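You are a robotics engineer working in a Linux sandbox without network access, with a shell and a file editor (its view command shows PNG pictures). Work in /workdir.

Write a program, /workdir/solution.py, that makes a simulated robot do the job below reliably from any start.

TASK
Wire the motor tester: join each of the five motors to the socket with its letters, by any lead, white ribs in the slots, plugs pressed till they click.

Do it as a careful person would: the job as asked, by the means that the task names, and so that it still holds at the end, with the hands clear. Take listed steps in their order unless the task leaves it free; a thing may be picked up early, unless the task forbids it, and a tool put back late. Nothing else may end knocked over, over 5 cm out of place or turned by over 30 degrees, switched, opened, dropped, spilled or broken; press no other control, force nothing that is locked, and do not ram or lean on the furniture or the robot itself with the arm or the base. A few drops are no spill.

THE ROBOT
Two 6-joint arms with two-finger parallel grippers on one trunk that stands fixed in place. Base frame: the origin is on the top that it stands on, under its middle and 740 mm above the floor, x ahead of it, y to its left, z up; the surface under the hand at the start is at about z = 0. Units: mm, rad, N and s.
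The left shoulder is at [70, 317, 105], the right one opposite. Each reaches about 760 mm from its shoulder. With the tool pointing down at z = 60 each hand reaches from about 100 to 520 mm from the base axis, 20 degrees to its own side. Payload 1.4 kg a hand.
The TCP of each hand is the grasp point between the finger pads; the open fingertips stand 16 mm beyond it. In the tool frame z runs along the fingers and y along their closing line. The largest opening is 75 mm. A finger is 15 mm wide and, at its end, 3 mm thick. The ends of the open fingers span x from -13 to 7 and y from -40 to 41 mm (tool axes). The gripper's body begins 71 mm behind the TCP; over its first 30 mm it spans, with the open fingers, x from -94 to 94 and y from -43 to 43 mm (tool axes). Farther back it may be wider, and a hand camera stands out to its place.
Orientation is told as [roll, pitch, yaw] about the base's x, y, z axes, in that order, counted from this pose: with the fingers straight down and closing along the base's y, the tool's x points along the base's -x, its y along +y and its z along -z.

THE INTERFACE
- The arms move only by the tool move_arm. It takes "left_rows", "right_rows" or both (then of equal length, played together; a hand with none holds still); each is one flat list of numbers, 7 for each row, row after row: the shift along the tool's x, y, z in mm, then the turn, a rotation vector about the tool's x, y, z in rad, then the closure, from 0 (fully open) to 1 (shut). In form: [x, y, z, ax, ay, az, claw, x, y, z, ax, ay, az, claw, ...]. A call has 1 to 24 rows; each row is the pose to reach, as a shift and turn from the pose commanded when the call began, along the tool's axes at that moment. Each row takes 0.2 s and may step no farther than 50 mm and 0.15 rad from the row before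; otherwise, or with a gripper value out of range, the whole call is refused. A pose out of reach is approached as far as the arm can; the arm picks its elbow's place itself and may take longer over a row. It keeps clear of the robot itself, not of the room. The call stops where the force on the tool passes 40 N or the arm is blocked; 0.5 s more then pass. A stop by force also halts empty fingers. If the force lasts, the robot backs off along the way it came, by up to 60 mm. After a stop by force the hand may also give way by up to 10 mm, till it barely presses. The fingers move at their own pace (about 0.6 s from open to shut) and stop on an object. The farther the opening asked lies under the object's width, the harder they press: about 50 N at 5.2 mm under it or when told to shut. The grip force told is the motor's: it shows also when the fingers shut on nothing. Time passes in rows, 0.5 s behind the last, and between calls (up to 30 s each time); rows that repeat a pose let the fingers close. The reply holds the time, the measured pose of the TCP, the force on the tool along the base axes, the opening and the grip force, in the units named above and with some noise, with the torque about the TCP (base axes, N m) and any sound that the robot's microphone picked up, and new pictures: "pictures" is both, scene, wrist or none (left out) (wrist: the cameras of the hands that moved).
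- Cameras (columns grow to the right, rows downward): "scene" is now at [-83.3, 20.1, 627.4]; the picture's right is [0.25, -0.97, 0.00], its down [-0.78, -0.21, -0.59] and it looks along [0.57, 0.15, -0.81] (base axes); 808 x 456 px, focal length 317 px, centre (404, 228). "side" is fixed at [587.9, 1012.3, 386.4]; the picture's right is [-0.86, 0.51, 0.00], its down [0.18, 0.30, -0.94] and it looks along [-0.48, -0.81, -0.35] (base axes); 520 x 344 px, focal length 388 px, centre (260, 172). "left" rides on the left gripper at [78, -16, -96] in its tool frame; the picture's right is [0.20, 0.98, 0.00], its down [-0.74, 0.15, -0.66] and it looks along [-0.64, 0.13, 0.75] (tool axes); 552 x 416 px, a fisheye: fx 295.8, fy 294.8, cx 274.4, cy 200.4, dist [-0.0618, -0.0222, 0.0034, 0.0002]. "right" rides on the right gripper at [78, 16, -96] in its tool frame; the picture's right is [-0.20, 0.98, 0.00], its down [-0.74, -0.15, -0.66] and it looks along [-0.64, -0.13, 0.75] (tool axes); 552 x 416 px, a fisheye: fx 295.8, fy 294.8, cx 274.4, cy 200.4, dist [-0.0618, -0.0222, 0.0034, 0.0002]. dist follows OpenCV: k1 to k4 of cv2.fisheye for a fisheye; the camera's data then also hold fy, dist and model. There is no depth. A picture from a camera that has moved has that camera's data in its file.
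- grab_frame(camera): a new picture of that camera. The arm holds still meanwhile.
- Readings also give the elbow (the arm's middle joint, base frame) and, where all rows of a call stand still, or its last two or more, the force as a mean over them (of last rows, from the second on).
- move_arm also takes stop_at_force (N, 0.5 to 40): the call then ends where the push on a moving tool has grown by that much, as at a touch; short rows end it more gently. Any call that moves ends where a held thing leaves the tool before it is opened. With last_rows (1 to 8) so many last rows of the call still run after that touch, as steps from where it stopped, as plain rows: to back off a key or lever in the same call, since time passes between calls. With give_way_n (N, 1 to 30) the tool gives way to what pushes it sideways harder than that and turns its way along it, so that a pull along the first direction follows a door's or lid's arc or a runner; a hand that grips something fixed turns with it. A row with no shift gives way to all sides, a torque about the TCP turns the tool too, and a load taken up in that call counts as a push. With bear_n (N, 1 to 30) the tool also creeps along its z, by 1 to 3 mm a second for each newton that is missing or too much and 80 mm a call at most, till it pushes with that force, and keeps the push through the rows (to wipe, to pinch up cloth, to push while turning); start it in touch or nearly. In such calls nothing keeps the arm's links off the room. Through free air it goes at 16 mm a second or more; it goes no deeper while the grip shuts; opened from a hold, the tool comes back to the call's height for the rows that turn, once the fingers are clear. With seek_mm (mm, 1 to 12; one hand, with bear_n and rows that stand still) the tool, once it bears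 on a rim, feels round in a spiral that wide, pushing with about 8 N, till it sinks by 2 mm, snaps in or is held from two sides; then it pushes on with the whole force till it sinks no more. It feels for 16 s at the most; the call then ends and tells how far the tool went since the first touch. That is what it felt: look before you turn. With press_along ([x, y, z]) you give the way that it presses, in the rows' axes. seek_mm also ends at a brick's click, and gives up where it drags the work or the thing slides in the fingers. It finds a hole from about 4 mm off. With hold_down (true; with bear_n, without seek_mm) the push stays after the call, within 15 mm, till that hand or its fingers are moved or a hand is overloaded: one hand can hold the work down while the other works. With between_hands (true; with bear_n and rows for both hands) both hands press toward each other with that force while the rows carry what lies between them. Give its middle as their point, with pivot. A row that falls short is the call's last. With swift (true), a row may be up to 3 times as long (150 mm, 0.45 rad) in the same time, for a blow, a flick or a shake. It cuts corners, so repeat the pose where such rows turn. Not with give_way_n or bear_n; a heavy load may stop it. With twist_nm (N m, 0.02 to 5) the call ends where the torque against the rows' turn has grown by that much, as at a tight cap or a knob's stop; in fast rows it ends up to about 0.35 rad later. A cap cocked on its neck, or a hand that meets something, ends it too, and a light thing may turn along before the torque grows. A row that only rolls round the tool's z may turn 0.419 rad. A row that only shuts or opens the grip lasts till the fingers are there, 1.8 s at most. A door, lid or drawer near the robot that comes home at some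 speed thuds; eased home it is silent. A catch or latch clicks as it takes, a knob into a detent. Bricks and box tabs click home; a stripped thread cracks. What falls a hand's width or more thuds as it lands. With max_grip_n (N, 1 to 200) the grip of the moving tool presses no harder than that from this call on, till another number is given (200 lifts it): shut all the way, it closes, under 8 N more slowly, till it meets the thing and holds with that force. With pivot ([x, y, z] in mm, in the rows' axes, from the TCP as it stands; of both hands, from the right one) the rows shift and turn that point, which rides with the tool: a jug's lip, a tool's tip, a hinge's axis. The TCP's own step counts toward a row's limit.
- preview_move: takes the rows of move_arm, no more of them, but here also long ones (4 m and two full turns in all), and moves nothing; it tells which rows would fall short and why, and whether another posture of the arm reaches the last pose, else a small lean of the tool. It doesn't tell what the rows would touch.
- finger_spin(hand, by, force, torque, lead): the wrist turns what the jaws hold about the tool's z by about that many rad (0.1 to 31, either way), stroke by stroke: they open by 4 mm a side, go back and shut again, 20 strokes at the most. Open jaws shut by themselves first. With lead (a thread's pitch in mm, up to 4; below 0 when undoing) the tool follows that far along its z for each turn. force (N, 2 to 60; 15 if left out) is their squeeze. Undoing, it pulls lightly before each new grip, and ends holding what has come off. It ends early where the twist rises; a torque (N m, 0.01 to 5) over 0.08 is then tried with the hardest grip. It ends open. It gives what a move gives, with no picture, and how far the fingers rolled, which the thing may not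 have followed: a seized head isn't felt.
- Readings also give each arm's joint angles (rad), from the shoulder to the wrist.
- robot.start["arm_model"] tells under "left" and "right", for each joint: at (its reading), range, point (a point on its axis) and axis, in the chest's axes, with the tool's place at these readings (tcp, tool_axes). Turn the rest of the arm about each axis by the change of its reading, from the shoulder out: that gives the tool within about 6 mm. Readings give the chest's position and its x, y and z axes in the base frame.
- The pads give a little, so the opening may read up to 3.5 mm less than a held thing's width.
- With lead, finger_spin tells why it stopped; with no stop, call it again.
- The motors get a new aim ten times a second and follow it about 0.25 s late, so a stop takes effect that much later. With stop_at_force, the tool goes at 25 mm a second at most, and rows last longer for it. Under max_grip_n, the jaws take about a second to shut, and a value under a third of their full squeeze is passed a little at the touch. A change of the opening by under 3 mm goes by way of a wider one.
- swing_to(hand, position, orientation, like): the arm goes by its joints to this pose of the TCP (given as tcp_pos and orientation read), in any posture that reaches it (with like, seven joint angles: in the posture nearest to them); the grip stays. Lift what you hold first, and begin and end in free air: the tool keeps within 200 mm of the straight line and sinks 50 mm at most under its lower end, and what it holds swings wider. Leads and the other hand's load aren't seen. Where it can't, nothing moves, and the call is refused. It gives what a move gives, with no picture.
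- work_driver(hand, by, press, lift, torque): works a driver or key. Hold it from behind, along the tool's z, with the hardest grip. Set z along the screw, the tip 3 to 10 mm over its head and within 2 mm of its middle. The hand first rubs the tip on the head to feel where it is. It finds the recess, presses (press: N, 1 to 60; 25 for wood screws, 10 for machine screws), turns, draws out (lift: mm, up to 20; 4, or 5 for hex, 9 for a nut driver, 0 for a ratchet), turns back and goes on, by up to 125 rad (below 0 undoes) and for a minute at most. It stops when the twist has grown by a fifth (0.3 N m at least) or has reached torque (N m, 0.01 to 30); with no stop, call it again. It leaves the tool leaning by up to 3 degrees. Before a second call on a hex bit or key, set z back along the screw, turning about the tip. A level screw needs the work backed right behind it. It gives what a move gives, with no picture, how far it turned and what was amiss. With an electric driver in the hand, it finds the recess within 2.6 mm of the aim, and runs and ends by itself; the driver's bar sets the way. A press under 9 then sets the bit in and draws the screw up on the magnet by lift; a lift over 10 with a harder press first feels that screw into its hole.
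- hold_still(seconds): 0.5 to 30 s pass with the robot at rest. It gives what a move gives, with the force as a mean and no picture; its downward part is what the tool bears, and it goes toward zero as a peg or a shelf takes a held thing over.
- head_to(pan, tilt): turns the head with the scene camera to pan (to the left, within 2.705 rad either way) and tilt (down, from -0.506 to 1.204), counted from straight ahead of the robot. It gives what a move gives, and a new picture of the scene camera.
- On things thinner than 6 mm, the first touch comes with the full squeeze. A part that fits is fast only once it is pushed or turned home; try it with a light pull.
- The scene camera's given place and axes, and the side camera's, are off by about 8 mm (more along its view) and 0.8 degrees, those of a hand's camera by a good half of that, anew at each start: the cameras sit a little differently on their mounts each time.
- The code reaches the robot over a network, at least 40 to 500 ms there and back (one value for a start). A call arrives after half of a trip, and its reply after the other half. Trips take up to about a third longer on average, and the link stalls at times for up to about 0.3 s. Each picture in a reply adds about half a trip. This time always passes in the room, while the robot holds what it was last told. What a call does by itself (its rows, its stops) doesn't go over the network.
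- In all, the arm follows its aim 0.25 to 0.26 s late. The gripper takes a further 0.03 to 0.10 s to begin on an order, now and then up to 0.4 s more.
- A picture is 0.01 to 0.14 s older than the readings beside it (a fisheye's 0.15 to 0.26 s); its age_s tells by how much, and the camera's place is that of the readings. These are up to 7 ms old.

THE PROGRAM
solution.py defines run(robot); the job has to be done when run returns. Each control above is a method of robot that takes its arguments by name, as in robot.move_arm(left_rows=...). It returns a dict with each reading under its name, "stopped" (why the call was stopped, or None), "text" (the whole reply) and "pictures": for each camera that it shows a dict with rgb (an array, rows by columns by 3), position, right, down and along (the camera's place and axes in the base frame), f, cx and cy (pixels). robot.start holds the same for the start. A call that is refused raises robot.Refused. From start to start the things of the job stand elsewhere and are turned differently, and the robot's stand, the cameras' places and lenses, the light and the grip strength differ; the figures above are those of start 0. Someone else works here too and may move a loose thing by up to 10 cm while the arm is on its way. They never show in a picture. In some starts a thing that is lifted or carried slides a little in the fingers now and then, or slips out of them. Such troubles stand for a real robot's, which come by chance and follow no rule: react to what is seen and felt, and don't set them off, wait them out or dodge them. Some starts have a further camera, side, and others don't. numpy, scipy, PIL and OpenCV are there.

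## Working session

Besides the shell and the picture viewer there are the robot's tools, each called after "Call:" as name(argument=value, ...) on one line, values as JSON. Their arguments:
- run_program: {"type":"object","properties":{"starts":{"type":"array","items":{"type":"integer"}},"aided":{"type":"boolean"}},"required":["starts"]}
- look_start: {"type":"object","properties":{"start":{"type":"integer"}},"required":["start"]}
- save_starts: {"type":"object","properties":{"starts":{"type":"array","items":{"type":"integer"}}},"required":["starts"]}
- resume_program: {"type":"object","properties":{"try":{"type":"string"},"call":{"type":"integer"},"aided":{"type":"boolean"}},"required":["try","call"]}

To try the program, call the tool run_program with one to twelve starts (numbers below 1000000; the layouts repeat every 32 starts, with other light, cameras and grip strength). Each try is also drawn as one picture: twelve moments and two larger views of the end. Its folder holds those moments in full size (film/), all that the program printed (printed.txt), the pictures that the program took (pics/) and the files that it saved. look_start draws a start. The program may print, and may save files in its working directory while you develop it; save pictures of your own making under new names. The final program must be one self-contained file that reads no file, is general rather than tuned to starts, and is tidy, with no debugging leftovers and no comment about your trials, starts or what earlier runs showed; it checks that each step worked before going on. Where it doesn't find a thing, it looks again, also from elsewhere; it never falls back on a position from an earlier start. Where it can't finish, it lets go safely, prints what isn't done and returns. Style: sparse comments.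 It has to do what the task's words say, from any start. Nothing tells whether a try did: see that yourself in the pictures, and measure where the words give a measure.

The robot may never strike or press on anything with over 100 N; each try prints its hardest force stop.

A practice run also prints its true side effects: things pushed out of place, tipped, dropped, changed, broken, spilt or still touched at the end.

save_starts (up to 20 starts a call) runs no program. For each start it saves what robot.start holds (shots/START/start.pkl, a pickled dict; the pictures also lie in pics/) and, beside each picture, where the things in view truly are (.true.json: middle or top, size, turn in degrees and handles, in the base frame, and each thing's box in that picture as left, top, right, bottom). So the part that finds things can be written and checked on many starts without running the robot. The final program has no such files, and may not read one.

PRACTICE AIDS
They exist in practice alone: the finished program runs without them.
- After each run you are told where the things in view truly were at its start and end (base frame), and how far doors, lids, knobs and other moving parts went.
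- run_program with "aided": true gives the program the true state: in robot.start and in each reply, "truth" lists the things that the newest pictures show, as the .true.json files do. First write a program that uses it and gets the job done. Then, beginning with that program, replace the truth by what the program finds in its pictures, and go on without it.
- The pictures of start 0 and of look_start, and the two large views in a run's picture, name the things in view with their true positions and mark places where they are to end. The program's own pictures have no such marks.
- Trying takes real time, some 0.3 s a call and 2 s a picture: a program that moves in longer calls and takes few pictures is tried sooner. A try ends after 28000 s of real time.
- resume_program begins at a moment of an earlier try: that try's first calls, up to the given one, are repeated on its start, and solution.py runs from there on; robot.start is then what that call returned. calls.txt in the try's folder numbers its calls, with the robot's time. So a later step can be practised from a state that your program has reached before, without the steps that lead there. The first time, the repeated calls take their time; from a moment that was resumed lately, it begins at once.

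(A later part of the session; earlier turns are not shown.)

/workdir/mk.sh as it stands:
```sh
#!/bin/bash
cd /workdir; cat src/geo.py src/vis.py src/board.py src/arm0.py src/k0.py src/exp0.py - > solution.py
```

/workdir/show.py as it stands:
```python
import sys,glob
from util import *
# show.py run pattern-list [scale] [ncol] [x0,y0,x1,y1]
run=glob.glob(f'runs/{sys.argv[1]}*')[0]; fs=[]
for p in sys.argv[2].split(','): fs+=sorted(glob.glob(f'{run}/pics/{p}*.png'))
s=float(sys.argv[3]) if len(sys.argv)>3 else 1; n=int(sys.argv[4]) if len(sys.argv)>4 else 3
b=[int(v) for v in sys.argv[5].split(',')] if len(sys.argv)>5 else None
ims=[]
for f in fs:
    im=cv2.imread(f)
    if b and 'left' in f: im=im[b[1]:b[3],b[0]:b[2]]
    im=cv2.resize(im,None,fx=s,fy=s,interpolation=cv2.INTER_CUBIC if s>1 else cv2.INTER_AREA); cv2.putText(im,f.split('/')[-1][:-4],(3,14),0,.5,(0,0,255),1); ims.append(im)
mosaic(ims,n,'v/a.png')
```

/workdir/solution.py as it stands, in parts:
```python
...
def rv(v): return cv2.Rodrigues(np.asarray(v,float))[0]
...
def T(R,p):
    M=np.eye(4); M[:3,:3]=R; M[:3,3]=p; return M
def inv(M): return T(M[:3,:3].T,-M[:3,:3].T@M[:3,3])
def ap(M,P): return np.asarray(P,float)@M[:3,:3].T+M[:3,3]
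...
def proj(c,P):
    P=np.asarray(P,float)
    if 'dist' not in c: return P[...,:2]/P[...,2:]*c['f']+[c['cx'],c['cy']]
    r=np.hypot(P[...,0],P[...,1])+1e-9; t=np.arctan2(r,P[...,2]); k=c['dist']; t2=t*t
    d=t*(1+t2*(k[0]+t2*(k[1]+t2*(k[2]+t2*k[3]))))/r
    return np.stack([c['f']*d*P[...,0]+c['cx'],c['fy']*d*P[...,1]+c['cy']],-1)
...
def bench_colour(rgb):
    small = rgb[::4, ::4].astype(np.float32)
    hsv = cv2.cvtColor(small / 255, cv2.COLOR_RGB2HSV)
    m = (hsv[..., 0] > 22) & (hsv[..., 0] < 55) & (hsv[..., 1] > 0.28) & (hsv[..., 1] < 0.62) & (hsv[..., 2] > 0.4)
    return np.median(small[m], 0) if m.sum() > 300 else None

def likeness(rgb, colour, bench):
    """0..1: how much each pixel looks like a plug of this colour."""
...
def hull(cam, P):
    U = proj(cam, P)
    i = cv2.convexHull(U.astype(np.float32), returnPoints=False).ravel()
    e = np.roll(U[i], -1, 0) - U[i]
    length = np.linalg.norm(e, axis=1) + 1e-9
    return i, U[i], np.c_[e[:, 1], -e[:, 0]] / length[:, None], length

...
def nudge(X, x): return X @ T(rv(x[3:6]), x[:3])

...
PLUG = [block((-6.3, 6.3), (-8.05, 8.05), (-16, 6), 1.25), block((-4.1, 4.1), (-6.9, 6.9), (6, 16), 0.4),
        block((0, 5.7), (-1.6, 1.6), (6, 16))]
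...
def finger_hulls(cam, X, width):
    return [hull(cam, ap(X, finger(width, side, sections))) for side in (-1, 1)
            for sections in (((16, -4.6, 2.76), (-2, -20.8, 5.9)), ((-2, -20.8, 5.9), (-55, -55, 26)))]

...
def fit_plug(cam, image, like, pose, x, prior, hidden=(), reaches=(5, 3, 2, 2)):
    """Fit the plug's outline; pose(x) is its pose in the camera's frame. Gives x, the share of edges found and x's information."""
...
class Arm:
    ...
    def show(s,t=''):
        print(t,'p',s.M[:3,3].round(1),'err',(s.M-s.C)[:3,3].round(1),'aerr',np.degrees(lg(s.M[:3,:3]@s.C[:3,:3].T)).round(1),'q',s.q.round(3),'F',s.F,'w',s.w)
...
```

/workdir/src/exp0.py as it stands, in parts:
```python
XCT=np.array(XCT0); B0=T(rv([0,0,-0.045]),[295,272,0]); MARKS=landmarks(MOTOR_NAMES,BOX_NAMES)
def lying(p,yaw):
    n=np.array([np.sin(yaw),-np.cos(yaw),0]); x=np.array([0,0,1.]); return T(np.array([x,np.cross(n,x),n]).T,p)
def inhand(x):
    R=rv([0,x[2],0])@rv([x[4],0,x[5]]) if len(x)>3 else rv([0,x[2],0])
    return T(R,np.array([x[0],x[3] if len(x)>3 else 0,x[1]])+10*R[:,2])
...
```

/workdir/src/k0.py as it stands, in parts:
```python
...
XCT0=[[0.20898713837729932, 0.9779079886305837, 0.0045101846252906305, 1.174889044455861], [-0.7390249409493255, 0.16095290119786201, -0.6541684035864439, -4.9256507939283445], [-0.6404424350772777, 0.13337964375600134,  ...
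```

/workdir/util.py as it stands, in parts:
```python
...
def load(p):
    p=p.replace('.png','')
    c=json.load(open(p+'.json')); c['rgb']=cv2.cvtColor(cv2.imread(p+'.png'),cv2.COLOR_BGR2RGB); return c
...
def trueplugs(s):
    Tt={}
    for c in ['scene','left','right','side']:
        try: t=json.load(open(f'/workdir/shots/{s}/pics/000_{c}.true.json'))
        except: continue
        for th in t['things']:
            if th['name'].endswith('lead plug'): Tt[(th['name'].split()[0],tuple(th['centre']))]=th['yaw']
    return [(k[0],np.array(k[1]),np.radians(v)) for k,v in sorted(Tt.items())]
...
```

View /workdir/v/a.png

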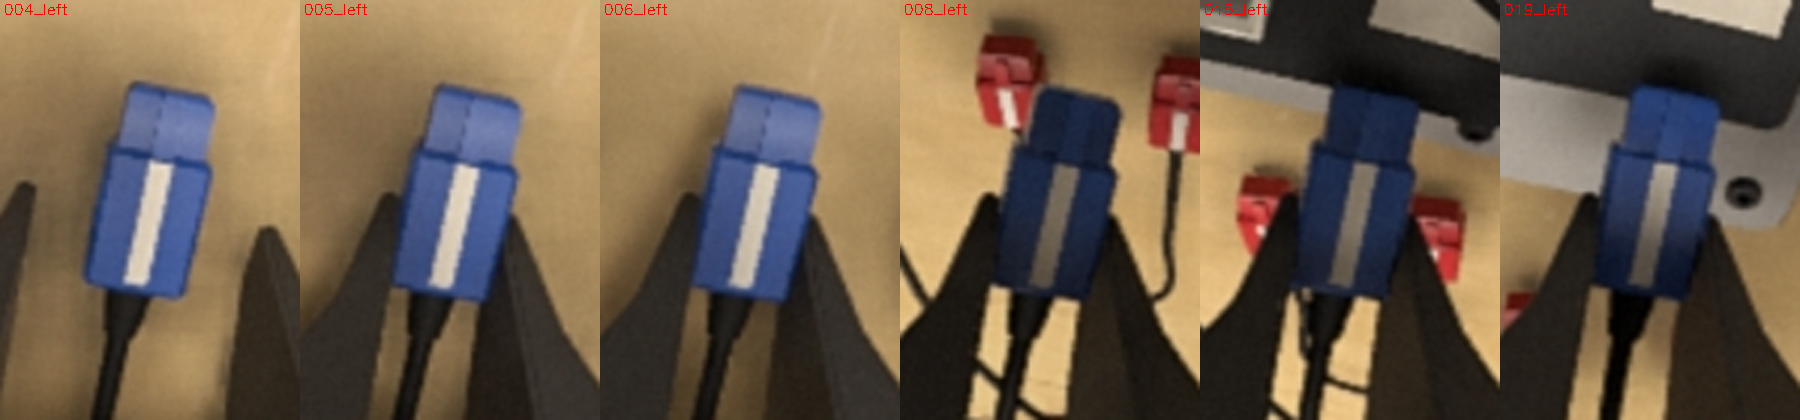

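```bash
cd /workdir
cat > t1.py <<'E'
from util import *
from scipy.optimize import least_squares
exec(open('src/k0.py').read()); XCT=np.array(XCT0)
exec(open('src/exp0.py').read())
cs,Cs=pickle.load(open('ba2.pkl','rb'))
B=T(rv([0,0,-0.0013]),[297.7,269.6,1.5])
for gam in (1,1.6,2.2):
  print('gamma',gam)
  for col,p,yaw in trueplugs(0):
    P0=inv(B)@lying(p,yaw); O=[]
    for c,C in zip(cs,Cs):
        X=inv(C)@P0; im=c['rgb'].astype(np.float32); L=likeness(im,col,bench_colour(c['rgb'])).astype(np.float32); u=proj(c,X[:3,3])
        n,lab,st,cen=cv2.connectedComponentsWithStats(cv2.morphologyEx((L>.5).astype(np.uint8),cv2.MORPH_CLOSE,np.ones((5,5))))
        area=cv2.contourArea(hull(c,ap(X,np.concatenate(PLUG)))[1].astype(np.float32))
        k=[i for i in range(1,n) if .7<st[i,4]/area<1.25 and np.linalg.norm(cen[i]-u)<8]
        if not k: continue
        x,sh,H=fit_plug(c,(im/255)**gam*255,L,lambda x:nudge(X,x),np.zeros(6),lambda x:x*[.01,.01,.01,50,200,200])
        if sh>.75: O.append(np.linalg.norm(nudge(X,x)[:3,3])/np.linalg.norm(X[:3,3])*100-100)
    if len(O)>2: print(col,np.array(O).round(1),np.median(O).round(1))
  for f in ['005','006','008','010','015','019','020']:
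    c=load(f'runs/007_start0/pics/{f}_left'); im=c['rgb'].astype(np.float32); L=likeness(im,'blue',np.array([190,155,100.])).astype(np.float32)
    x0=np.array([0,12,1.2,0,0,0])
    x,sh,H=fit_plug(c,(im/255)**gam*255,L,lambda x:XCT@inhand(x),x0,lambda x:(x-x0)*[.05,.05,.5,.1,20,20],finger_hulls(c,XCT,15.8),(5,4,3,2,2))
    print(f,x[[0,1,3]],np.degrees(x[[2,4,5]]),round(sh,2))
c=load('runs/007_start0/pics/006_left'); print(c['rgb'][170,250:305,:].T)
E
python3 t1.py
```

```text
gamma 1
blue [4.9 4.1 3.  3.5 3.8] 3.8
blue [6.9 6.6 4.3] 6.6
green [2.  1.6 3.4] 2.0
orange [-1.  -1.2 -1.6 -0.2  0.7 -1. ] -1.0
orange [-1.2 -0.3 -1.8  0.5  0.5 -0.3  1.8] -0.3
red [0.8 4.9 4.6 0.2 2.4 3.3] 2.9
red [3.6 5.9 0.5 1.8 1.6 4.9] 2.7
005 [-2.42 16.45  1.02] [70.67 -0.77 -2.55] 0.88
006 [-2.55 16.67  1.  ] [70.49 -0.56 -1.9 ] 0.91
008 [-4.01 19.26  1.44] [69.48 -0.22 -1.95] 0.76
010 [-3.37 18.14  1.22] [70.08 -0.51 -2.17] 0.78
015 [-3.23 17.76  1.04] [68.07  0.01 -1.89] 0.92
019 [-2.43 16.55  0.68] [68.06 -0.28 -0.42] 0.96
020 [-2.63 17.3   0.94] [69.72  0.16 -1.62] 0.92
gamma 1.6
blue [4.6 3.3 2.9 2.5 3.8] 3.3
blue [7.1 5.8 3.5] 5.8
green [1.9 0.5 2. ] 1.9
orange [-2.3 -2.2 -2.6 -0.7 -0.  -1.6] -1.9
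orange [-2.7 -2.7 -0.4 -0.6 -1.4 -3.1  0.6] -1.4
red [1.6 4.9 5.4 1.7 3.1] 3.1
red [3.9 5.4 0.3 2.  0.3] 2.0
005 [-2.62 16.9   1.16] [71.16 -0.81 -3.23] 0.93
006 [-2.86 17.4   1.14] [71.68 -0.42 -2.05] 0.91
008 [-4.18 19.74  1.5 ] [70.53 -0.43 -2.23] 0.74
010 [-3.57 18.53  1.23] [70.57 -0.64 -1.92] 0.85
015 [-3.5  18.08  1.04] [67.96 -0.12 -1.42] 0.94
019 [-2.71 16.94  0.66] [67.85 -0.49  0.23] 0.95
020 [-2.72 17.56  0.93] [70.5   0.2  -1.27] 0.93
gamma 2.2
blue [4.1 2.7 1.7 2.1 3.1] 2.7
blue [7.1 5.5 3.5] 5.5
green [0.4 0.4 1.1] 0.4
orange [-3.1 -2.9 -3.2 -1.  -0.5 -1.6] -2.2
orange [-3.5 -3.5 -1.  -1.3 -2.   1.8] -1.7
red [2.2 5.7 0.9] 2.2
005 [-2.9  17.49  1.32] [72.03 -0.49 -3.48] 0.9
006 [-3.04 17.87  1.3 ] [72.49 -0.16 -2.61] 0.92
008 [-4.4  20.14  1.55] [71.31 -0.44 -2.21] 0.74
010 [-3.55 18.42  1.21] [71.07 -0.61 -1.87] 0.88
015 [-3.8  18.52  1.03] [67.72 -0.39 -0.87] 0.93
019 [-3.01 17.45  0.67] [67.76 -0.67  0.83] 0.9
020 [-2.97 18.13  0.96] [71.56  0.23 -0.87] 0.92
[[ 66  48  44  44  42  42  43  42  42  41  39  36  31  34  50  60  59  57  55  55  59  59  57  57  63  93 138 186 201 202 203 206 204 181 106  66  62  64  62  63  64
   64  64  64  65  58  43  32  37  39  39  45  44  42  55]
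 [ 53  39  38  39  38  37  39  36  37  36  38  37  38  47  66  76  74  72  71  71  74  76  74  73  76 100 136 177 188 188 189 194 193 178 112  81  82  86  84  83  85
   84  85  85  86  76  59  41  41  38  35  41  39  35  43]
 [ 38  29  32  34  33  32  35  33  33  32  36  42  58  79 108 120 118 118 116 118 121 123 122 121 117 128 146 170 173 168 168 174 180 179 135 125 135 141 139 138 140
  139 139 138 138 125 101  68  52  39  32  37  35  28  31]]
```

```bash
cd /workdir && ls && wc -l src/*.py && cat mk.sh && cat util.py && cat show.py
```

```text
ba.pkl
ba.py
ba2.pkl
ba2.py
fitfinger.py
fitplug.py
mk.sh
pics
runs
shots
show.py
solution.py
src
start0
t1.py
util.py
v
   46 src/arm0.py
   33 src/base0.py
  165 src/board.py
   40 src/exp0.py
   52 src/geo.py
    2 src/k0.py
  104 src/vis.py
  442 total
#!/bin/bash
cd /workdir; cat src/geo.py src/vis.py src/board.py src/arm0.py src/k0.py src/exp0.py - > solution.py
import cv2, numpy as np, json, pickle
def crop(path, box=None, s=3, out='v/a.png'):
    im=cv2.imread(path)
    if box: im=im[box[1]:box[3],box[0]:box[2]]
    im=cv2.resize(im,None,fx=s,fy=s,interpolation=cv2.INTER_CUBIC)
    cv2.imwrite(out,im)
def mosaic(ims,n,out):
    h=max(i.shape[0] for i in ims); w=max(i.shape[1] for i in ims)
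    rows=(len(ims)+n-1)//n
    M=np.zeros((rows*h,n*w,3),np.uint8)
    for k,i in enumerate(ims):
        if i.ndim==2: i=cv2.cvtColor(i,cv2.COLOR_GRAY2BGR)
        M[k//n*h:k//n*h+i.shape[0],k%n*w:k%n*w+i.shape[1]]=i
    cv2.imwrite(out,M)
import sys; sys.path.insert(0,'/workdir/src')
from geo import *
np.set_printoptions(suppress=True,precision=2,linewidth=170)
def load(p):
    p=p.replace('.png','')
    c=json.load(open(p+'.json')); c['rgb']=cv2.cvtColor(cv2.imread(p+'.png'),cv2.COLOR_BGR2RGB); return c
def bgr(c): return cv2.cvtColor(c['rgb'] if isinstance(c,dict) else c,cv2.COLOR_RGB2BGR)
def rect(c,C,x0,x1,y0,y1,z,s):
    xs=x1-(np.arange(int((x1-x0)*s))+.5)/s; ys=y1-(np.arange(int((y1-y0)*s))+.5)/s
    X,Y=np.meshgrid(xs,ys,indexing='ij'); P=np.stack([X,Y,np.full_like(X,z)],-1)
    u=proj(c,ap(inv(C),P)).astype(np.float32)
    return cv2.remap(bgr(c),u[...,0],u[...,1],cv2.INTER_CUBIC)
def toolR(n,alpha):
    n=np.array([n[0],n[1],0.]); n/=np.linalg.norm(n); e=np.array([0,0,1.])
    z=n*np.sin(alpha)-e*np.cos(alpha); x=e*np.sin(alpha)+n*np.cos(alpha)
    return np.array([x,np.cross(z,x),z]).T
def trueplugs(s):
    Tt={}
    for c in ['scene','left','right','side']:
        try: t=json.load(open(f'/workdir/shots/{s}/pics/000_{c}.true.json'))
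        except: continue
        for th in t['things']:
            if th['name'].endswith('lead plug'): Tt[(th['name'].split()[0],tuple(th['centre']))]=th['yaw']
    return [(k[0],np.array(k[1]),np.radians(v)) for k,v in sorted(Tt.items())]
exec(open('/workdir/src/vis.py').read())
def draw(c,X,parts,im=None,box=None,s=6,col=(0,255,255)):
    U=np.concatenate([proj(c,ap(X,V)) for V in parts])
    if box is None:
        m=U.mean(0).round().astype(int); box=(max(0,m[0]-box_r[0]),max(0,m[1]-box_r[0]),m[0]+box_r[0],m[1]+box_r[0])
    t=cv2.resize(bgr(c)[box[1]:box[3],box[0]:box[2]],None,fx=s,fy=s,interpolation=cv2.INTER_CUBIC) if im is None else im
    for V in parts:
        h=hull(c,ap(X,V)); cv2.polylines(t,[np.int32(((h[1]-box[:2]+.5)*s-.5)*16)],True,col,1,cv2.LINE_AA,4)
    return t
box_r=[45]
exec(open('/workdir/src/board.py').read())
import sys,glob
from util import *
# show.py run pattern-list [scale] [ncol] [x0,y0,x1,y1]
run=glob.glob(f'runs/{sys.argv[1]}*')[0]; fs=[]
for p in sys.argv[2].split(','): fs+=sorted(glob.glob(f'{run}/pics/{p}*.png'))
s=float(sys.argv[3]) if len(sys.argv)>3 else 1; n=int(sys.argv[4]) if len(sys.argv)>4 else 3
b=[int(v) for v in sys.argv[5].split(',')] if len(sys.argv)>5 else None
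ims=[]
for f in fs:
    im=cv2.imread(f)
    if b and 'left' in f: im=im[b[1]:b[3],b[0]:b[2]]
    im=cv2.resize(im,None,fx=s,fy=s,interpolation=cv2.INTER_CUBIC if s>1 else cv2.INTER_AREA); cv2.putText(im,f.split('/')[-1][:-4],(3,14),0,.5,(0,0,255),1); ims.append(im)
mosaic(ims,n,'v/a.png')
```

```bash
cd /workdir && cat src/geo.py src/vis.py src/board.py
```

```text
import numpy as np, cv2
from scipy.spatial.transform import Rotation as Rot
R0=np.diag([-1.,1,-1])
def rpy2R(o): return Rot.from_euler('xyz',o).as_matrix()@R0
def R2rpy(R): return Rot.from_matrix(R@R0.T).as_euler('xyz')
def rv(v): return cv2.Rodrigues(np.asarray(v,float))[0]
def lg(R): return Rot.from_matrix(R).as_rotvec()
def T(R,p):
    M=np.eye(4); M[:3,:3]=R; M[:3,3]=p; return M
def inv(M): return T(M[:3,:3].T,-M[:3,:3].T@M[:3,3])
def ap(M,P): return np.asarray(P,float)@M[:3,:3].T+M[:3,3]
def ortho(R):
    u,_,v=np.linalg.svd(R); return u@v
def campose(c): return T(ortho(np.array([c['right'],c['down'],c['along']],float).T),c['position'])
def proj(c,P):
    P=np.asarray(P,float)
    if 'dist' not in c: return P[...,:2]/P[...,2:]*c['f']+[c['cx'],c['cy']]
    r=np.hypot(P[...,0],P[...,1])+1e-9; t=np.arctan2(r,P[...,2]); k=c['dist']; t2=t*t
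    d=t*(1+t2*(k[0]+t2*(k[1]+t2*(k[2]+t2*k[3]))))/r
    return np.stack([c['f']*d*P[...,0]+c['cx'],c['fy']*d*P[...,1]+c['cy']],-1)
def ray(c,U):
    U=np.asarray(U,float)
    x=(U[...,0]-c['cx'])/c['f']; y=(U[...,1]-c['cy'])/c.get('fy',c['f'])
    if 'dist' not in c:
        v=np.stack([x,y,np.ones_like(x)],-1); return v/np.linalg.norm(v,axis=-1,keepdims=True)
    d=np.hypot(x,y)+1e-9; t=d.copy(); k=c['dist']
    for _ in range(10):
        t2=np.minimum(t*t,2.2); t=d/(1+t2*(k[0]+t2*(k[1]+t2*(k[2]+t2*k[3]))))
    return np.stack([np.sin(t)*x/d,np.sin(t)*y/d,np.cos(t)],-1)
class Kin:
    def __init__(s,start,side):
        m=start['arm_model'][side]; i=[0,1,3,4,5,6]; c=np.array(start['chest position'],float)
        s.at=np.array(m['at'])[i]; s.rng=np.array(m['range'])[i]; s.pt=np.array(m['point'])[i]+c
        a=np.array(m['axis'])[i]; s.ax=a/np.linalg.norm(a,axis=1,keepdims=True)
        s.M=T(ortho(np.array(m['tool_axes']).T),np.array(m['tcp'])+c)
    def fk(s,q,full=False):
        M=np.eye(4); A=[];P=[]
        for k in range(6):
            A.append(M[:3,:3]@s.ax[k]); P.append(ap(M,s.pt[k]))
            R=rv(s.ax[k]*(q[k]-s.at[k])); M=M@T(R,s.pt[k]-R@s.pt[k])
        M=M@s.M
        return (M,np.array(A),np.array(P)) if full else M
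    def ik(s,G,q0,it=60,lim=True):
        q=np.array(q0,float)
        for _ in range(it):
            M,A,P=s.fk(q,True)
            e=np.r_[(G[:3,3]-M[:3,3])/200,lg(G[:3,:3]@M[:3,:3].T)]
            if np.abs(e).max()<2e-4: break
            J=np.vstack([np.cross(A,M[:3,3]-P).T/200,A.T])
            d=np.linalg.solve(J.T@J+1e-4*np.eye(6),J.T@e); q+=d*min(1,0.4/np.abs(d).max())
            if lim: q=np.clip(q,s.rng[:,0],s.rng[:,1])
        return q,np.abs(e).max()
# ---------------------------------------------------------------- outlines
HUES = {'red': (0.80, 0.28), 'orange': (0.56, -0.42), 'yellow': (0.04, -0.66), 'green': (-0.58, -0.26), 'blue': (-0.48, 0.86)}

def chroma(rgb):
    v = np.log(np.maximum(rgb, 0) + 8.0)
    return np.stack([v[..., 0] - v[..., 1], v[..., 2] - v[..., 1]], -1)

def bench_colour(rgb):
    small = rgb[::4, ::4].astype(np.float32)
    hsv = cv2.cvtColor(small / 255, cv2.COLOR_RGB2HSV)
    m = (hsv[..., 0] > 22) & (hsv[..., 0] < 55) & (hsv[..., 1] > 0.28) & (hsv[..., 1] < 0.62) & (hsv[..., 2] > 0.4)
    return np.median(small[m], 0) if m.sum() > 300 else None

def likeness(rgb, colour, bench):
    """0..1: how much each pixel looks like a plug of this colour."""
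    d = chroma(rgb) - chroma(bench)
    goal = np.array(HUES[colour])
    grey = -chroma(bench) * 0.65
    a, b = d - grey, goal - grey
    if colour == 'yellow':
        a, b = d, goal
    along = a @ b / (b @ b)
    across = np.abs(a @ np.array([-b[1], b[0]])) / (b @ b)
    start = {'yellow': 0.28, 'orange': 0.5}.get(colour, 0.3)
    fan = 0.3 if colour in ('red', 'orange') else 0.45
    like = np.clip((along - start) / 0.2, 0, 1) * np.clip((fan - across / np.maximum(along, 0.5)) / 0.1 + 0.5, 0, 1)
    return like * np.clip((np.ptp(rgb, axis=-1) - 0.07 * bench[0]) / (0.07 * bench[0]), 0, 1)

def sample(image, U):
    U = U.astype(np.float32)
    flat = U.reshape(len(U), -1, 2)
    out = cv2.remap(image, flat[..., 0], flat[..., 1], cv2.INTER_LINEAR, borderMode=cv2.BORDER_REPLICATE)
    return out.reshape(U.shape[:-1] + image.shape[2:])

def hull(cam, P):
    U = proj(cam, P)
    i = cv2.convexHull(U.astype(np.float32), returnPoints=False).ravel()
    e = np.roll(U[i], -1, 0) - U[i]
    length = np.linalg.norm(e, axis=1) + 1e-9
    return i, U[i], np.c_[e[:, 1], -e[:, 0]] / length[:, None], length

def outside(h, U):
    """Signed distance in pixels from a convex outline."""
    return (U @ h[2].T - (h[1] * h[2]).sum(1)).max(-1)

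def outline(cam, X, parts, hidden=(), step=2.0):
    """Points (part's frame) on the joint outline of convex parts, and their outward normals in the picture."""
    hulls = [hull(cam, ap(X, V)) for V in parts]
    points, normals = [np.zeros((0, 3))], [np.zeros((0, 2))]
    for k, (V, (i, _, n, length)) in enumerate(zip(parts, hulls)):
        for a, b, nn, l in zip(V[i], V[np.roll(i, -1)], n, length):
            if l < 3:
                continue
            m = max(1, int((l - 2) / step))
            t = (1 + (l - 2) * (np.arange(m) + 0.5) / m) / l
            P = a + t[:, None] * (b - a)
            U = proj(cam, ap(X, P))
            keep = np.ones(m, bool)
            for j, h in enumerate(hulls):
                if j != k:
                    keep &= outside(h, U + nn * 1.5) > 0.8
            for h in hidden:
                keep &= outside(h, U - nn) > 0.5
            points.append(P[keep])
            normals.append(np.tile(nn, (keep.sum(), 1)))
    return np.concatenate(points), np.concatenate(normals)

def find_edges(image, like, U, N, reach):
    """Offsets along N at which `like` falls off, refined on the colours; and the strength of each."""
    t = np.arange(-reach - 2, reach + 2.01, 0.5)
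    L = sample(like, U[:, None] + t[:, None] * N[:, None])
    S = np.cumsum(np.pad(L, ((0, 0), (1, 0))), 1)
    k = np.arange(4, len(t) - 4)
    fall = ((S[:, k] - S[:, k - 4]) - (S[:, k + 5] - S[:, k + 1])) / 4
    best = np.argmax(fall - 0.15 * (t[k] / reach) ** 2, 1)
    at, strength = t[k][best], fall[np.arange(len(U)), best]
    s = np.arange(-2, 2.01, 0.5)
    for _ in range(2):
        I = sample(image, U[:, None] + (at[:, None] + s)[..., None] * N[:, None])
        inner, outer = I[:, :2].mean(1), I[:, -2:].mean(1)
        d = inner - outer
        mix = ((I - outer[:, None]) * d[:, None]).sum(-1) / ((d * d).sum(-1)[:, None] + 1)
        at = at + np.clip(np.clip(mix[:, 1:-1], -0.1, 1.1).sum(1) * 0.5 - 1.75, -0.7, 0.7)
    return at, strength

def gauss_newton(residual, x, robust, scale, rounds=4):
    """Least squares; the first `robust` residuals get Cauchy weights. Gives x, residuals and the information matrix."""
    x = np.array(x, float)
    for _ in range(rounds):
        r = residual(x)
        J = np.array([(residual(x + 1e-4 * e) - r) / 1e-4 for e in np.eye(len(x))]).T
        w = np.ones(len(r))
        w[:robust] = 1 / (1 + (r[:robust] / scale) ** 2)
        H = J.T @ (J * w[:, None]) + 1e-9 * np.eye(len(x))
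        x -= np.linalg.solve(H, J.T @ (r * w))
    return x, residual(x), H

def nudge(X, x): return X @ T(rv(x[3:6]), x[:3])

def block(x, y, z, bevel=0.0):
    P = [[a, b, c] for c in z for a, b in
         [(x[0] + bevel, y[0]), (x[1] - bevel, y[0]), (x[1], y[0] + bevel), (x[1], y[1] - bevel),
          (x[1] - bevel, y[1]), (x[0] + bevel, y[1]), (x[0], y[1] - bevel), (x[0], y[0] + bevel)]]
    return np.array(P, float)
# ---------------------------------------------------------------- the tester
GLYPHS = {
    'X': (0.92, [[(0, 0), (.23, 0), (.92, 1), (.69, 1)], [(0, 1), (.23, 1), (.92, 0), (.69, 0)]]),
    'Y': (0.92, [[(0, 1), (.23, 1), (.46, .58), (.69, 1), (.92, 1), (.56, .42), (.56, 0), (.36, 0), (.36, .42)]]),
    'E': (0.80, [[(0, 0), (.8, 0), (.8, .165), (.2, .165), (.2, .425), (.74, .425), (.74, .585), (.2, .585),
                  (.2, .835), (.78, .835), (.78, 1), (0, 1)]]),
    'Z': (0.82, [[(0, 0), (.82, 0), (.82, .165), (.24, .165), (.78, .85), (.78, 1), (.04, 1), (.04, .835),
                  (.54, .835), (0, .15)]]),
    'L': (0.76, [[(0, 0), (.76, 0), (.76, .165), (.2, .165), (.2, 1), (0, 1)]]),
    'R': (0.92, [[(0, 0), (.2, 0), (.2, .38), (.45, .38), (.68, 0), (.92, 0), (.65, .42), (.8, .52), (.86, .7),
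                  (.8, .88), (.68, .97), (.5, 1), (0, 1), (0, .84), (.52, .84), (.62, .79), (.65, .69), (.62, .59),
                  (.52, .54), (.2, .54), (.2, .84), (0, .84)]])}
MOTOR_NAMES = ('ZL', 'X', 'E', 'Y', 'ZR')
BOX_NAMES = ('X', 'Y', 'ZL', 'ZR', 'E')
SOCKETS = {('motor', k): np.array([55.5, 70.0 * (2 - k), 59.5]) for k in range(5)}
SOCKETS.update({('box', k): np.array([-55.0, 50.0 * (2 - k), 41.8]) for k in range(5)})
FLAT = np.array([[0, -1.0, 0], [-1.0, 0, 0]])
UPRIGHT = np.array([[0, -1.0, 0], [0, 0, -1.0]])
PX = 2

def stencil(width, height, shapes):
    """Grey picture, PX pixels to the mm, of (polygon in mm, grey) shapes."""
    W, H = round(width * PX), round(height * PX)
    im = np.zeros((H * 8, W * 8), np.uint8)
    for polygon, grey in shapes:
        cv2.fillPoly(im, [np.int32(np.round(np.array(polygon) * [8 * PX, -8 * PX] + [W * 4 - 0.5, H * 4 - 0.5]))], grey)
    return cv2.GaussianBlur(cv2.resize(im, (W, H), interpolation=cv2.INTER_AREA).astype(np.float32), (0, 0), 0.8)

def oblong(w, h, y=0.0): return [(-w / 2, y - h / 2), (w / 2, y - h / 2), (w / 2, y + h / 2), (-w / 2, y + h / 2)]

def label(text, w, h, size, ground, margin):
    shapes = [(oblong(99, 99), ground), (oblong(w, h), 230)]
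    x = -(sum(GLYPHS[c][0] + 0.13 for c in text) - 0.13) / 2
    for c in text:
        shapes += [((np.array(p) + [x, -0.5]) * size, 40) for p in GLYPHS[c][1]]
        x += GLYPHS[c][0] + 0.13
    return stencil(w + 2 * margin, h + 2 * margin, shapes)

def plate_label(text): return label(text, 30, 22, {'ZL': 14.7, 'ZR': 13.3}.get(text, 17.5), 180, 1.5)

def box_label(text): return label(text, 30.4, 20.2, {'ZL': 14.6, 'ZR': 13.3}.get(text, 16.1), 60, 2.5)

RIM = stencil(21, 16, [(oblong(99, 99), 70), (oblong(18.6, 13.6), 220), (oblong(14, 9.4), 130), (oblong(4, 3, -5.4), 140)])

def landmarks(motor_names, box_names):
    """(place, axes, stencil, least score, weight) of everything on the tester that is tracked."""
    marks = [(np.array([17.0, 70 * (2 - k), 4.0]), FLAT, plate_label(n), 0.66, 1.0) for k, n in enumerate(motor_names)]
    marks += [(np.array([-85.2, 50 * (2 - k), 31.1]), FLAT, box_label(n), 0.66, 1.0) for k, n in enumerate(box_names)]
    marks += [(np.array([42.3, 70 * (2 - k), 27.0]), UPRIGHT,
               label(n, 30, 23, {'ZL': 14.7, 'ZR': 13.3}.get(n, 19), 230, 0), 0.66, 0.5) for k, n in enumerate(motor_names)]
    return marks + [(p, FLAT, RIM, 0.6, 0.5) for p in SOCKETS.values()]

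def unwarp(cam, image, X, centre, axes, W, H, px=PX):
    a, b = (np.arange(W) - (W - 1) / 2) / px, (np.arange(H) - (H - 1) / 2) / px
    U = proj(cam, ap(X, centre + a[None, :, None] * axes[0] + b[:, None, None] * axes[1])).astype(np.float32)
    return cv2.remap(image, U[..., 0], U[..., 1], cv2.INTER_LINEAR)

def match_mark(cam, grey, X, mark, reach):
    """Score and pixel of the best match within `reach` mm of where the pose X puts the mark."""
    centre, axes, t = mark[:3]
    P = ap(X, centre)
    u, slant = proj(cam, P), -(X[:3, :3] @ np.cross(axes[1], axes[0])) @ P / np.linalg.norm(P)
    if slant < 0.15 or P[2] < 20 or not (-reach < u[0] < grey.shape[1] + reach and -reach < u[1] < grey.shape[0] + reach):
        return 0.0, None
    k = int(reach * PX)
    seen = unwarp(cam, grey, X, centre, axes, t.shape[1] + 2 * k, t.shape[0] + 2 * k)
    size = np.linalg.norm(proj(cam, ap(X, centre + axes)) - u, axis=1)
    blur = np.clip(0.7 * PX / size - 0.5, 0.01, 5)
    r = cv2.matchTemplate(seen + 0.01, cv2.GaussianBlur(t, (0, 0), blur[0], sigmaY=blur[1]), cv2.TM_CCOEFF_NORMED)
    _, score, _, (x, y) = cv2.minMaxLoc(np.nan_to_num(r))
    if not (0 < x < 2 * k and 0 < y < 2 * k):
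        return 0.0, None
    dx = (r[y, x - 1] - r[y, x + 1]) / (2 * (r[y, x - 1] + r[y, x + 1] - 2 * score) - 1e-9)
    dy = (r[y - 1, x] - r[y + 1, x]) / (2 * (r[y - 1, x] + r[y + 1, x] - 2 * score) - 1e-9)
    return score, proj(cam, ap(X, centre + np.array([x + dx - k, y + dy - k]) / PX @ axes))

def track_board(cam, X, marks, reach, loose=(6.0, 0.03)):
    """Pose of the tester in the camera's frame, its information matrix and the marks used; None if it isn't seen."""
    grey = cv2.cvtColor(cam['rgb'], cv2.COLOR_RGB2GRAY).astype(np.float32)
    start = X
    moved = lambda x, X: T(rv(x[3:]), x[:3]) @ X
    for r in ([reach] if reach > 5 else []) + [4, 2]:
        found = [(m, match_mark(cam, grey, X, m, r)) for m in (marks[:10] if r > 9 else marks)]
        found = [(m[0], u, m[4] * min(1, (s - m[3]) / 0.15 + 0.3)) for m, (s, u) in found if s > m[3]]
        if len(found) < 3:
            return None
        P, U, W = (np.array(v) for v in zip(*found))
        if r > 5:
            D = U - proj(cam, ap(X, P))
            near = np.linalg.norm(D[:, None] - D, axis=-1) < 4 + 0.35 * r
            keep = near[np.argmax(near @ W)]
            P, U, W = P[keep], U[keep], W[keep]
        def residual(x):
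            Y = moved(x, X)
            D = Y @ inv(start)
            return np.r_[((proj(cam, ap(Y, P)) - U) * W[:, None]).ravel() / 0.2, D[:3, 3] / loose[0], lg(D[:3, :3]) / loose[1]]
        x = np.zeros(6)
        for scale in (30, 6, 2):
            x, res, H = gauss_newton(residual, x, 2 * len(P), scale, 2)
        X = moved(x, X)
    good = np.linalg.norm(res[:-6].reshape(-1, 2), axis=1) * 0.2 / W < 1.0
    return (X, H, P[good]) if good.sum() >= 4 else None

# ---------------------------------------------------------------- plugs and fingers
PLUG = [block((-6.3, 6.3), (-8.05, 8.05), (-16, 6), 1.25), block((-4.1, 4.1), (-6.9, 6.9), (6, 16), 0.4),
        block((0, 5.7), (-1.6, 1.6), (6, 16))]
RIB = np.array([[6.35, y, z] for y in (-1.83, 1.83) for z in (-14.75, 5.2)])

def finger(width, side, sections=((16, -4.6, 2.76), (-2, -20.8, 5.9))):
    return np.array([[x, side * (width / 2 + y), z] for z, back, thick in sections for x in (6.55, back) for y in (0.1, thick)])

def finger_hulls(cam, X, width):
    return [hull(cam, ap(X, finger(width, side, sections))) for side in (-1, 1)
            for sections in (((16, -4.6, 2.76), (-2, -20.8, 5.9)), ((-2, -20.8, 5.9), (-55, -55, 26)))]

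def fit_fingers(cam, rgb, X, width):
    """Pose of the tool in the camera's frame from the outlines of the fingertips, and the share of them found."""
    image, bench = rgb.astype(np.float32), bench_colour(rgb)
    dark = np.clip((0.5 - image[..., 0] / bench[0]) / 0.15 + 0.5, 0, 1).astype(np.float32)
    def edge_points(X, side):
        P, N = outline(cam, X, [finger(width, side)], step=1.5)
        return P[P[:, 2] > -1.9], N[P[:, 2] > -1.9]
    shifts = np.stack(np.meshgrid(np.arange(-28, 29.0), np.arange(-28, 29.0)), -1).reshape(-1, 1, 2)
    tips, seen = np.array([[6.5, side * (width / 2 + 1), 14] for side in (-1, 1)]), []
    for side, tip in zip((-1, 1), tips):
        P, N = edge_points(X, side)
        U = proj(cam, ap(X, P))
        score = (sample(dark, U - 1.5 * N + shifts) - sample(dark, U + 2 * N + shifts)).mean(1)
        seen.append(proj(cam, ap(X, tip)) + shifts[score.argmax(), 0])
    pose = lambda x: T(rv(x[3:]), np.zeros(3)) @ X @ T(np.eye(3), x[:3])
    prior = lambda x: x * [0.05, 0.05, 0.05, 60, 60, 60]
    x = gauss_newton(lambda x: np.r_[(proj(cam, ap(pose(x), tips)) - seen).ravel(), prior(x) * 3], np.zeros(6), 0, 1)[0]
    for reach in (4, 2, 2):
        P, N = (np.concatenate(v) for v in zip(*[edge_points(pose(x), side) for side in (-1, 1)]))
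        U = proj(cam, ap(pose(x), P))
        at, strength = find_edges(image, dark, U, N, reach)
        k = strength > 0.5
        E = (U + at[:, None] * N)[k]
        x, r, _ = gauss_newton(lambda x: np.r_[((proj(cam, ap(pose(x), P[k])) - E) * N[k]).sum(1), prior(x)], x, k.sum(), 0.5)
    return pose(x), (np.abs(r[:-6]) < 0.6).sum() / len(P)

def fit_plug(cam, image, like, pose, x, prior, hidden=(), reaches=(5, 3, 2, 2)):
    """Fit the plug's outline; pose(x) is its pose in the camera's frame. Gives x, the share of edges found and x's information."""
    H, share = None, 0.0
    for reach in reaches:
        X = pose(x)
        P, N = outline(cam, X, PLUG, hidden)
        if len(P) < 10:
            return x, 0.0, None
        U = proj(cam, ap(X, P))
        at, strength = find_edges(image, like, U, N, reach)
        if -X[:3, 0] @ X[:3, 3] > 0.3 * np.linalg.norm(X[:3, 3]):
            P2, N2 = outline(cam, X, [RIB], hidden)
            if len(P2):
                U2 = proj(cam, ap(X, P2))
                at2, strength2 = find_edges(image, 1 - like, U2, N2, min(reach, 3))
                P, N, U, at, strength = (np.concatenate(v) for v in ((P, P2), (N, N2), (U, U2), (at, at2), (strength, strength2)))
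        k = strength > 0.35
        if k.sum() < 8:
            return x, 0.0, None
        E = (U + at[:, None] * N)[k]
        x, r, H = gauss_newton(lambda x: np.r_[((proj(cam, ap(pose(x), P[k])) - E) * N[k]).sum(1), prior(x)],
                               x, k.sum(), 0.25 * reach, 2)
        share = (np.abs(r[:k.sum()]) < 0.8).sum() / len(P)
    return x, share, H
```

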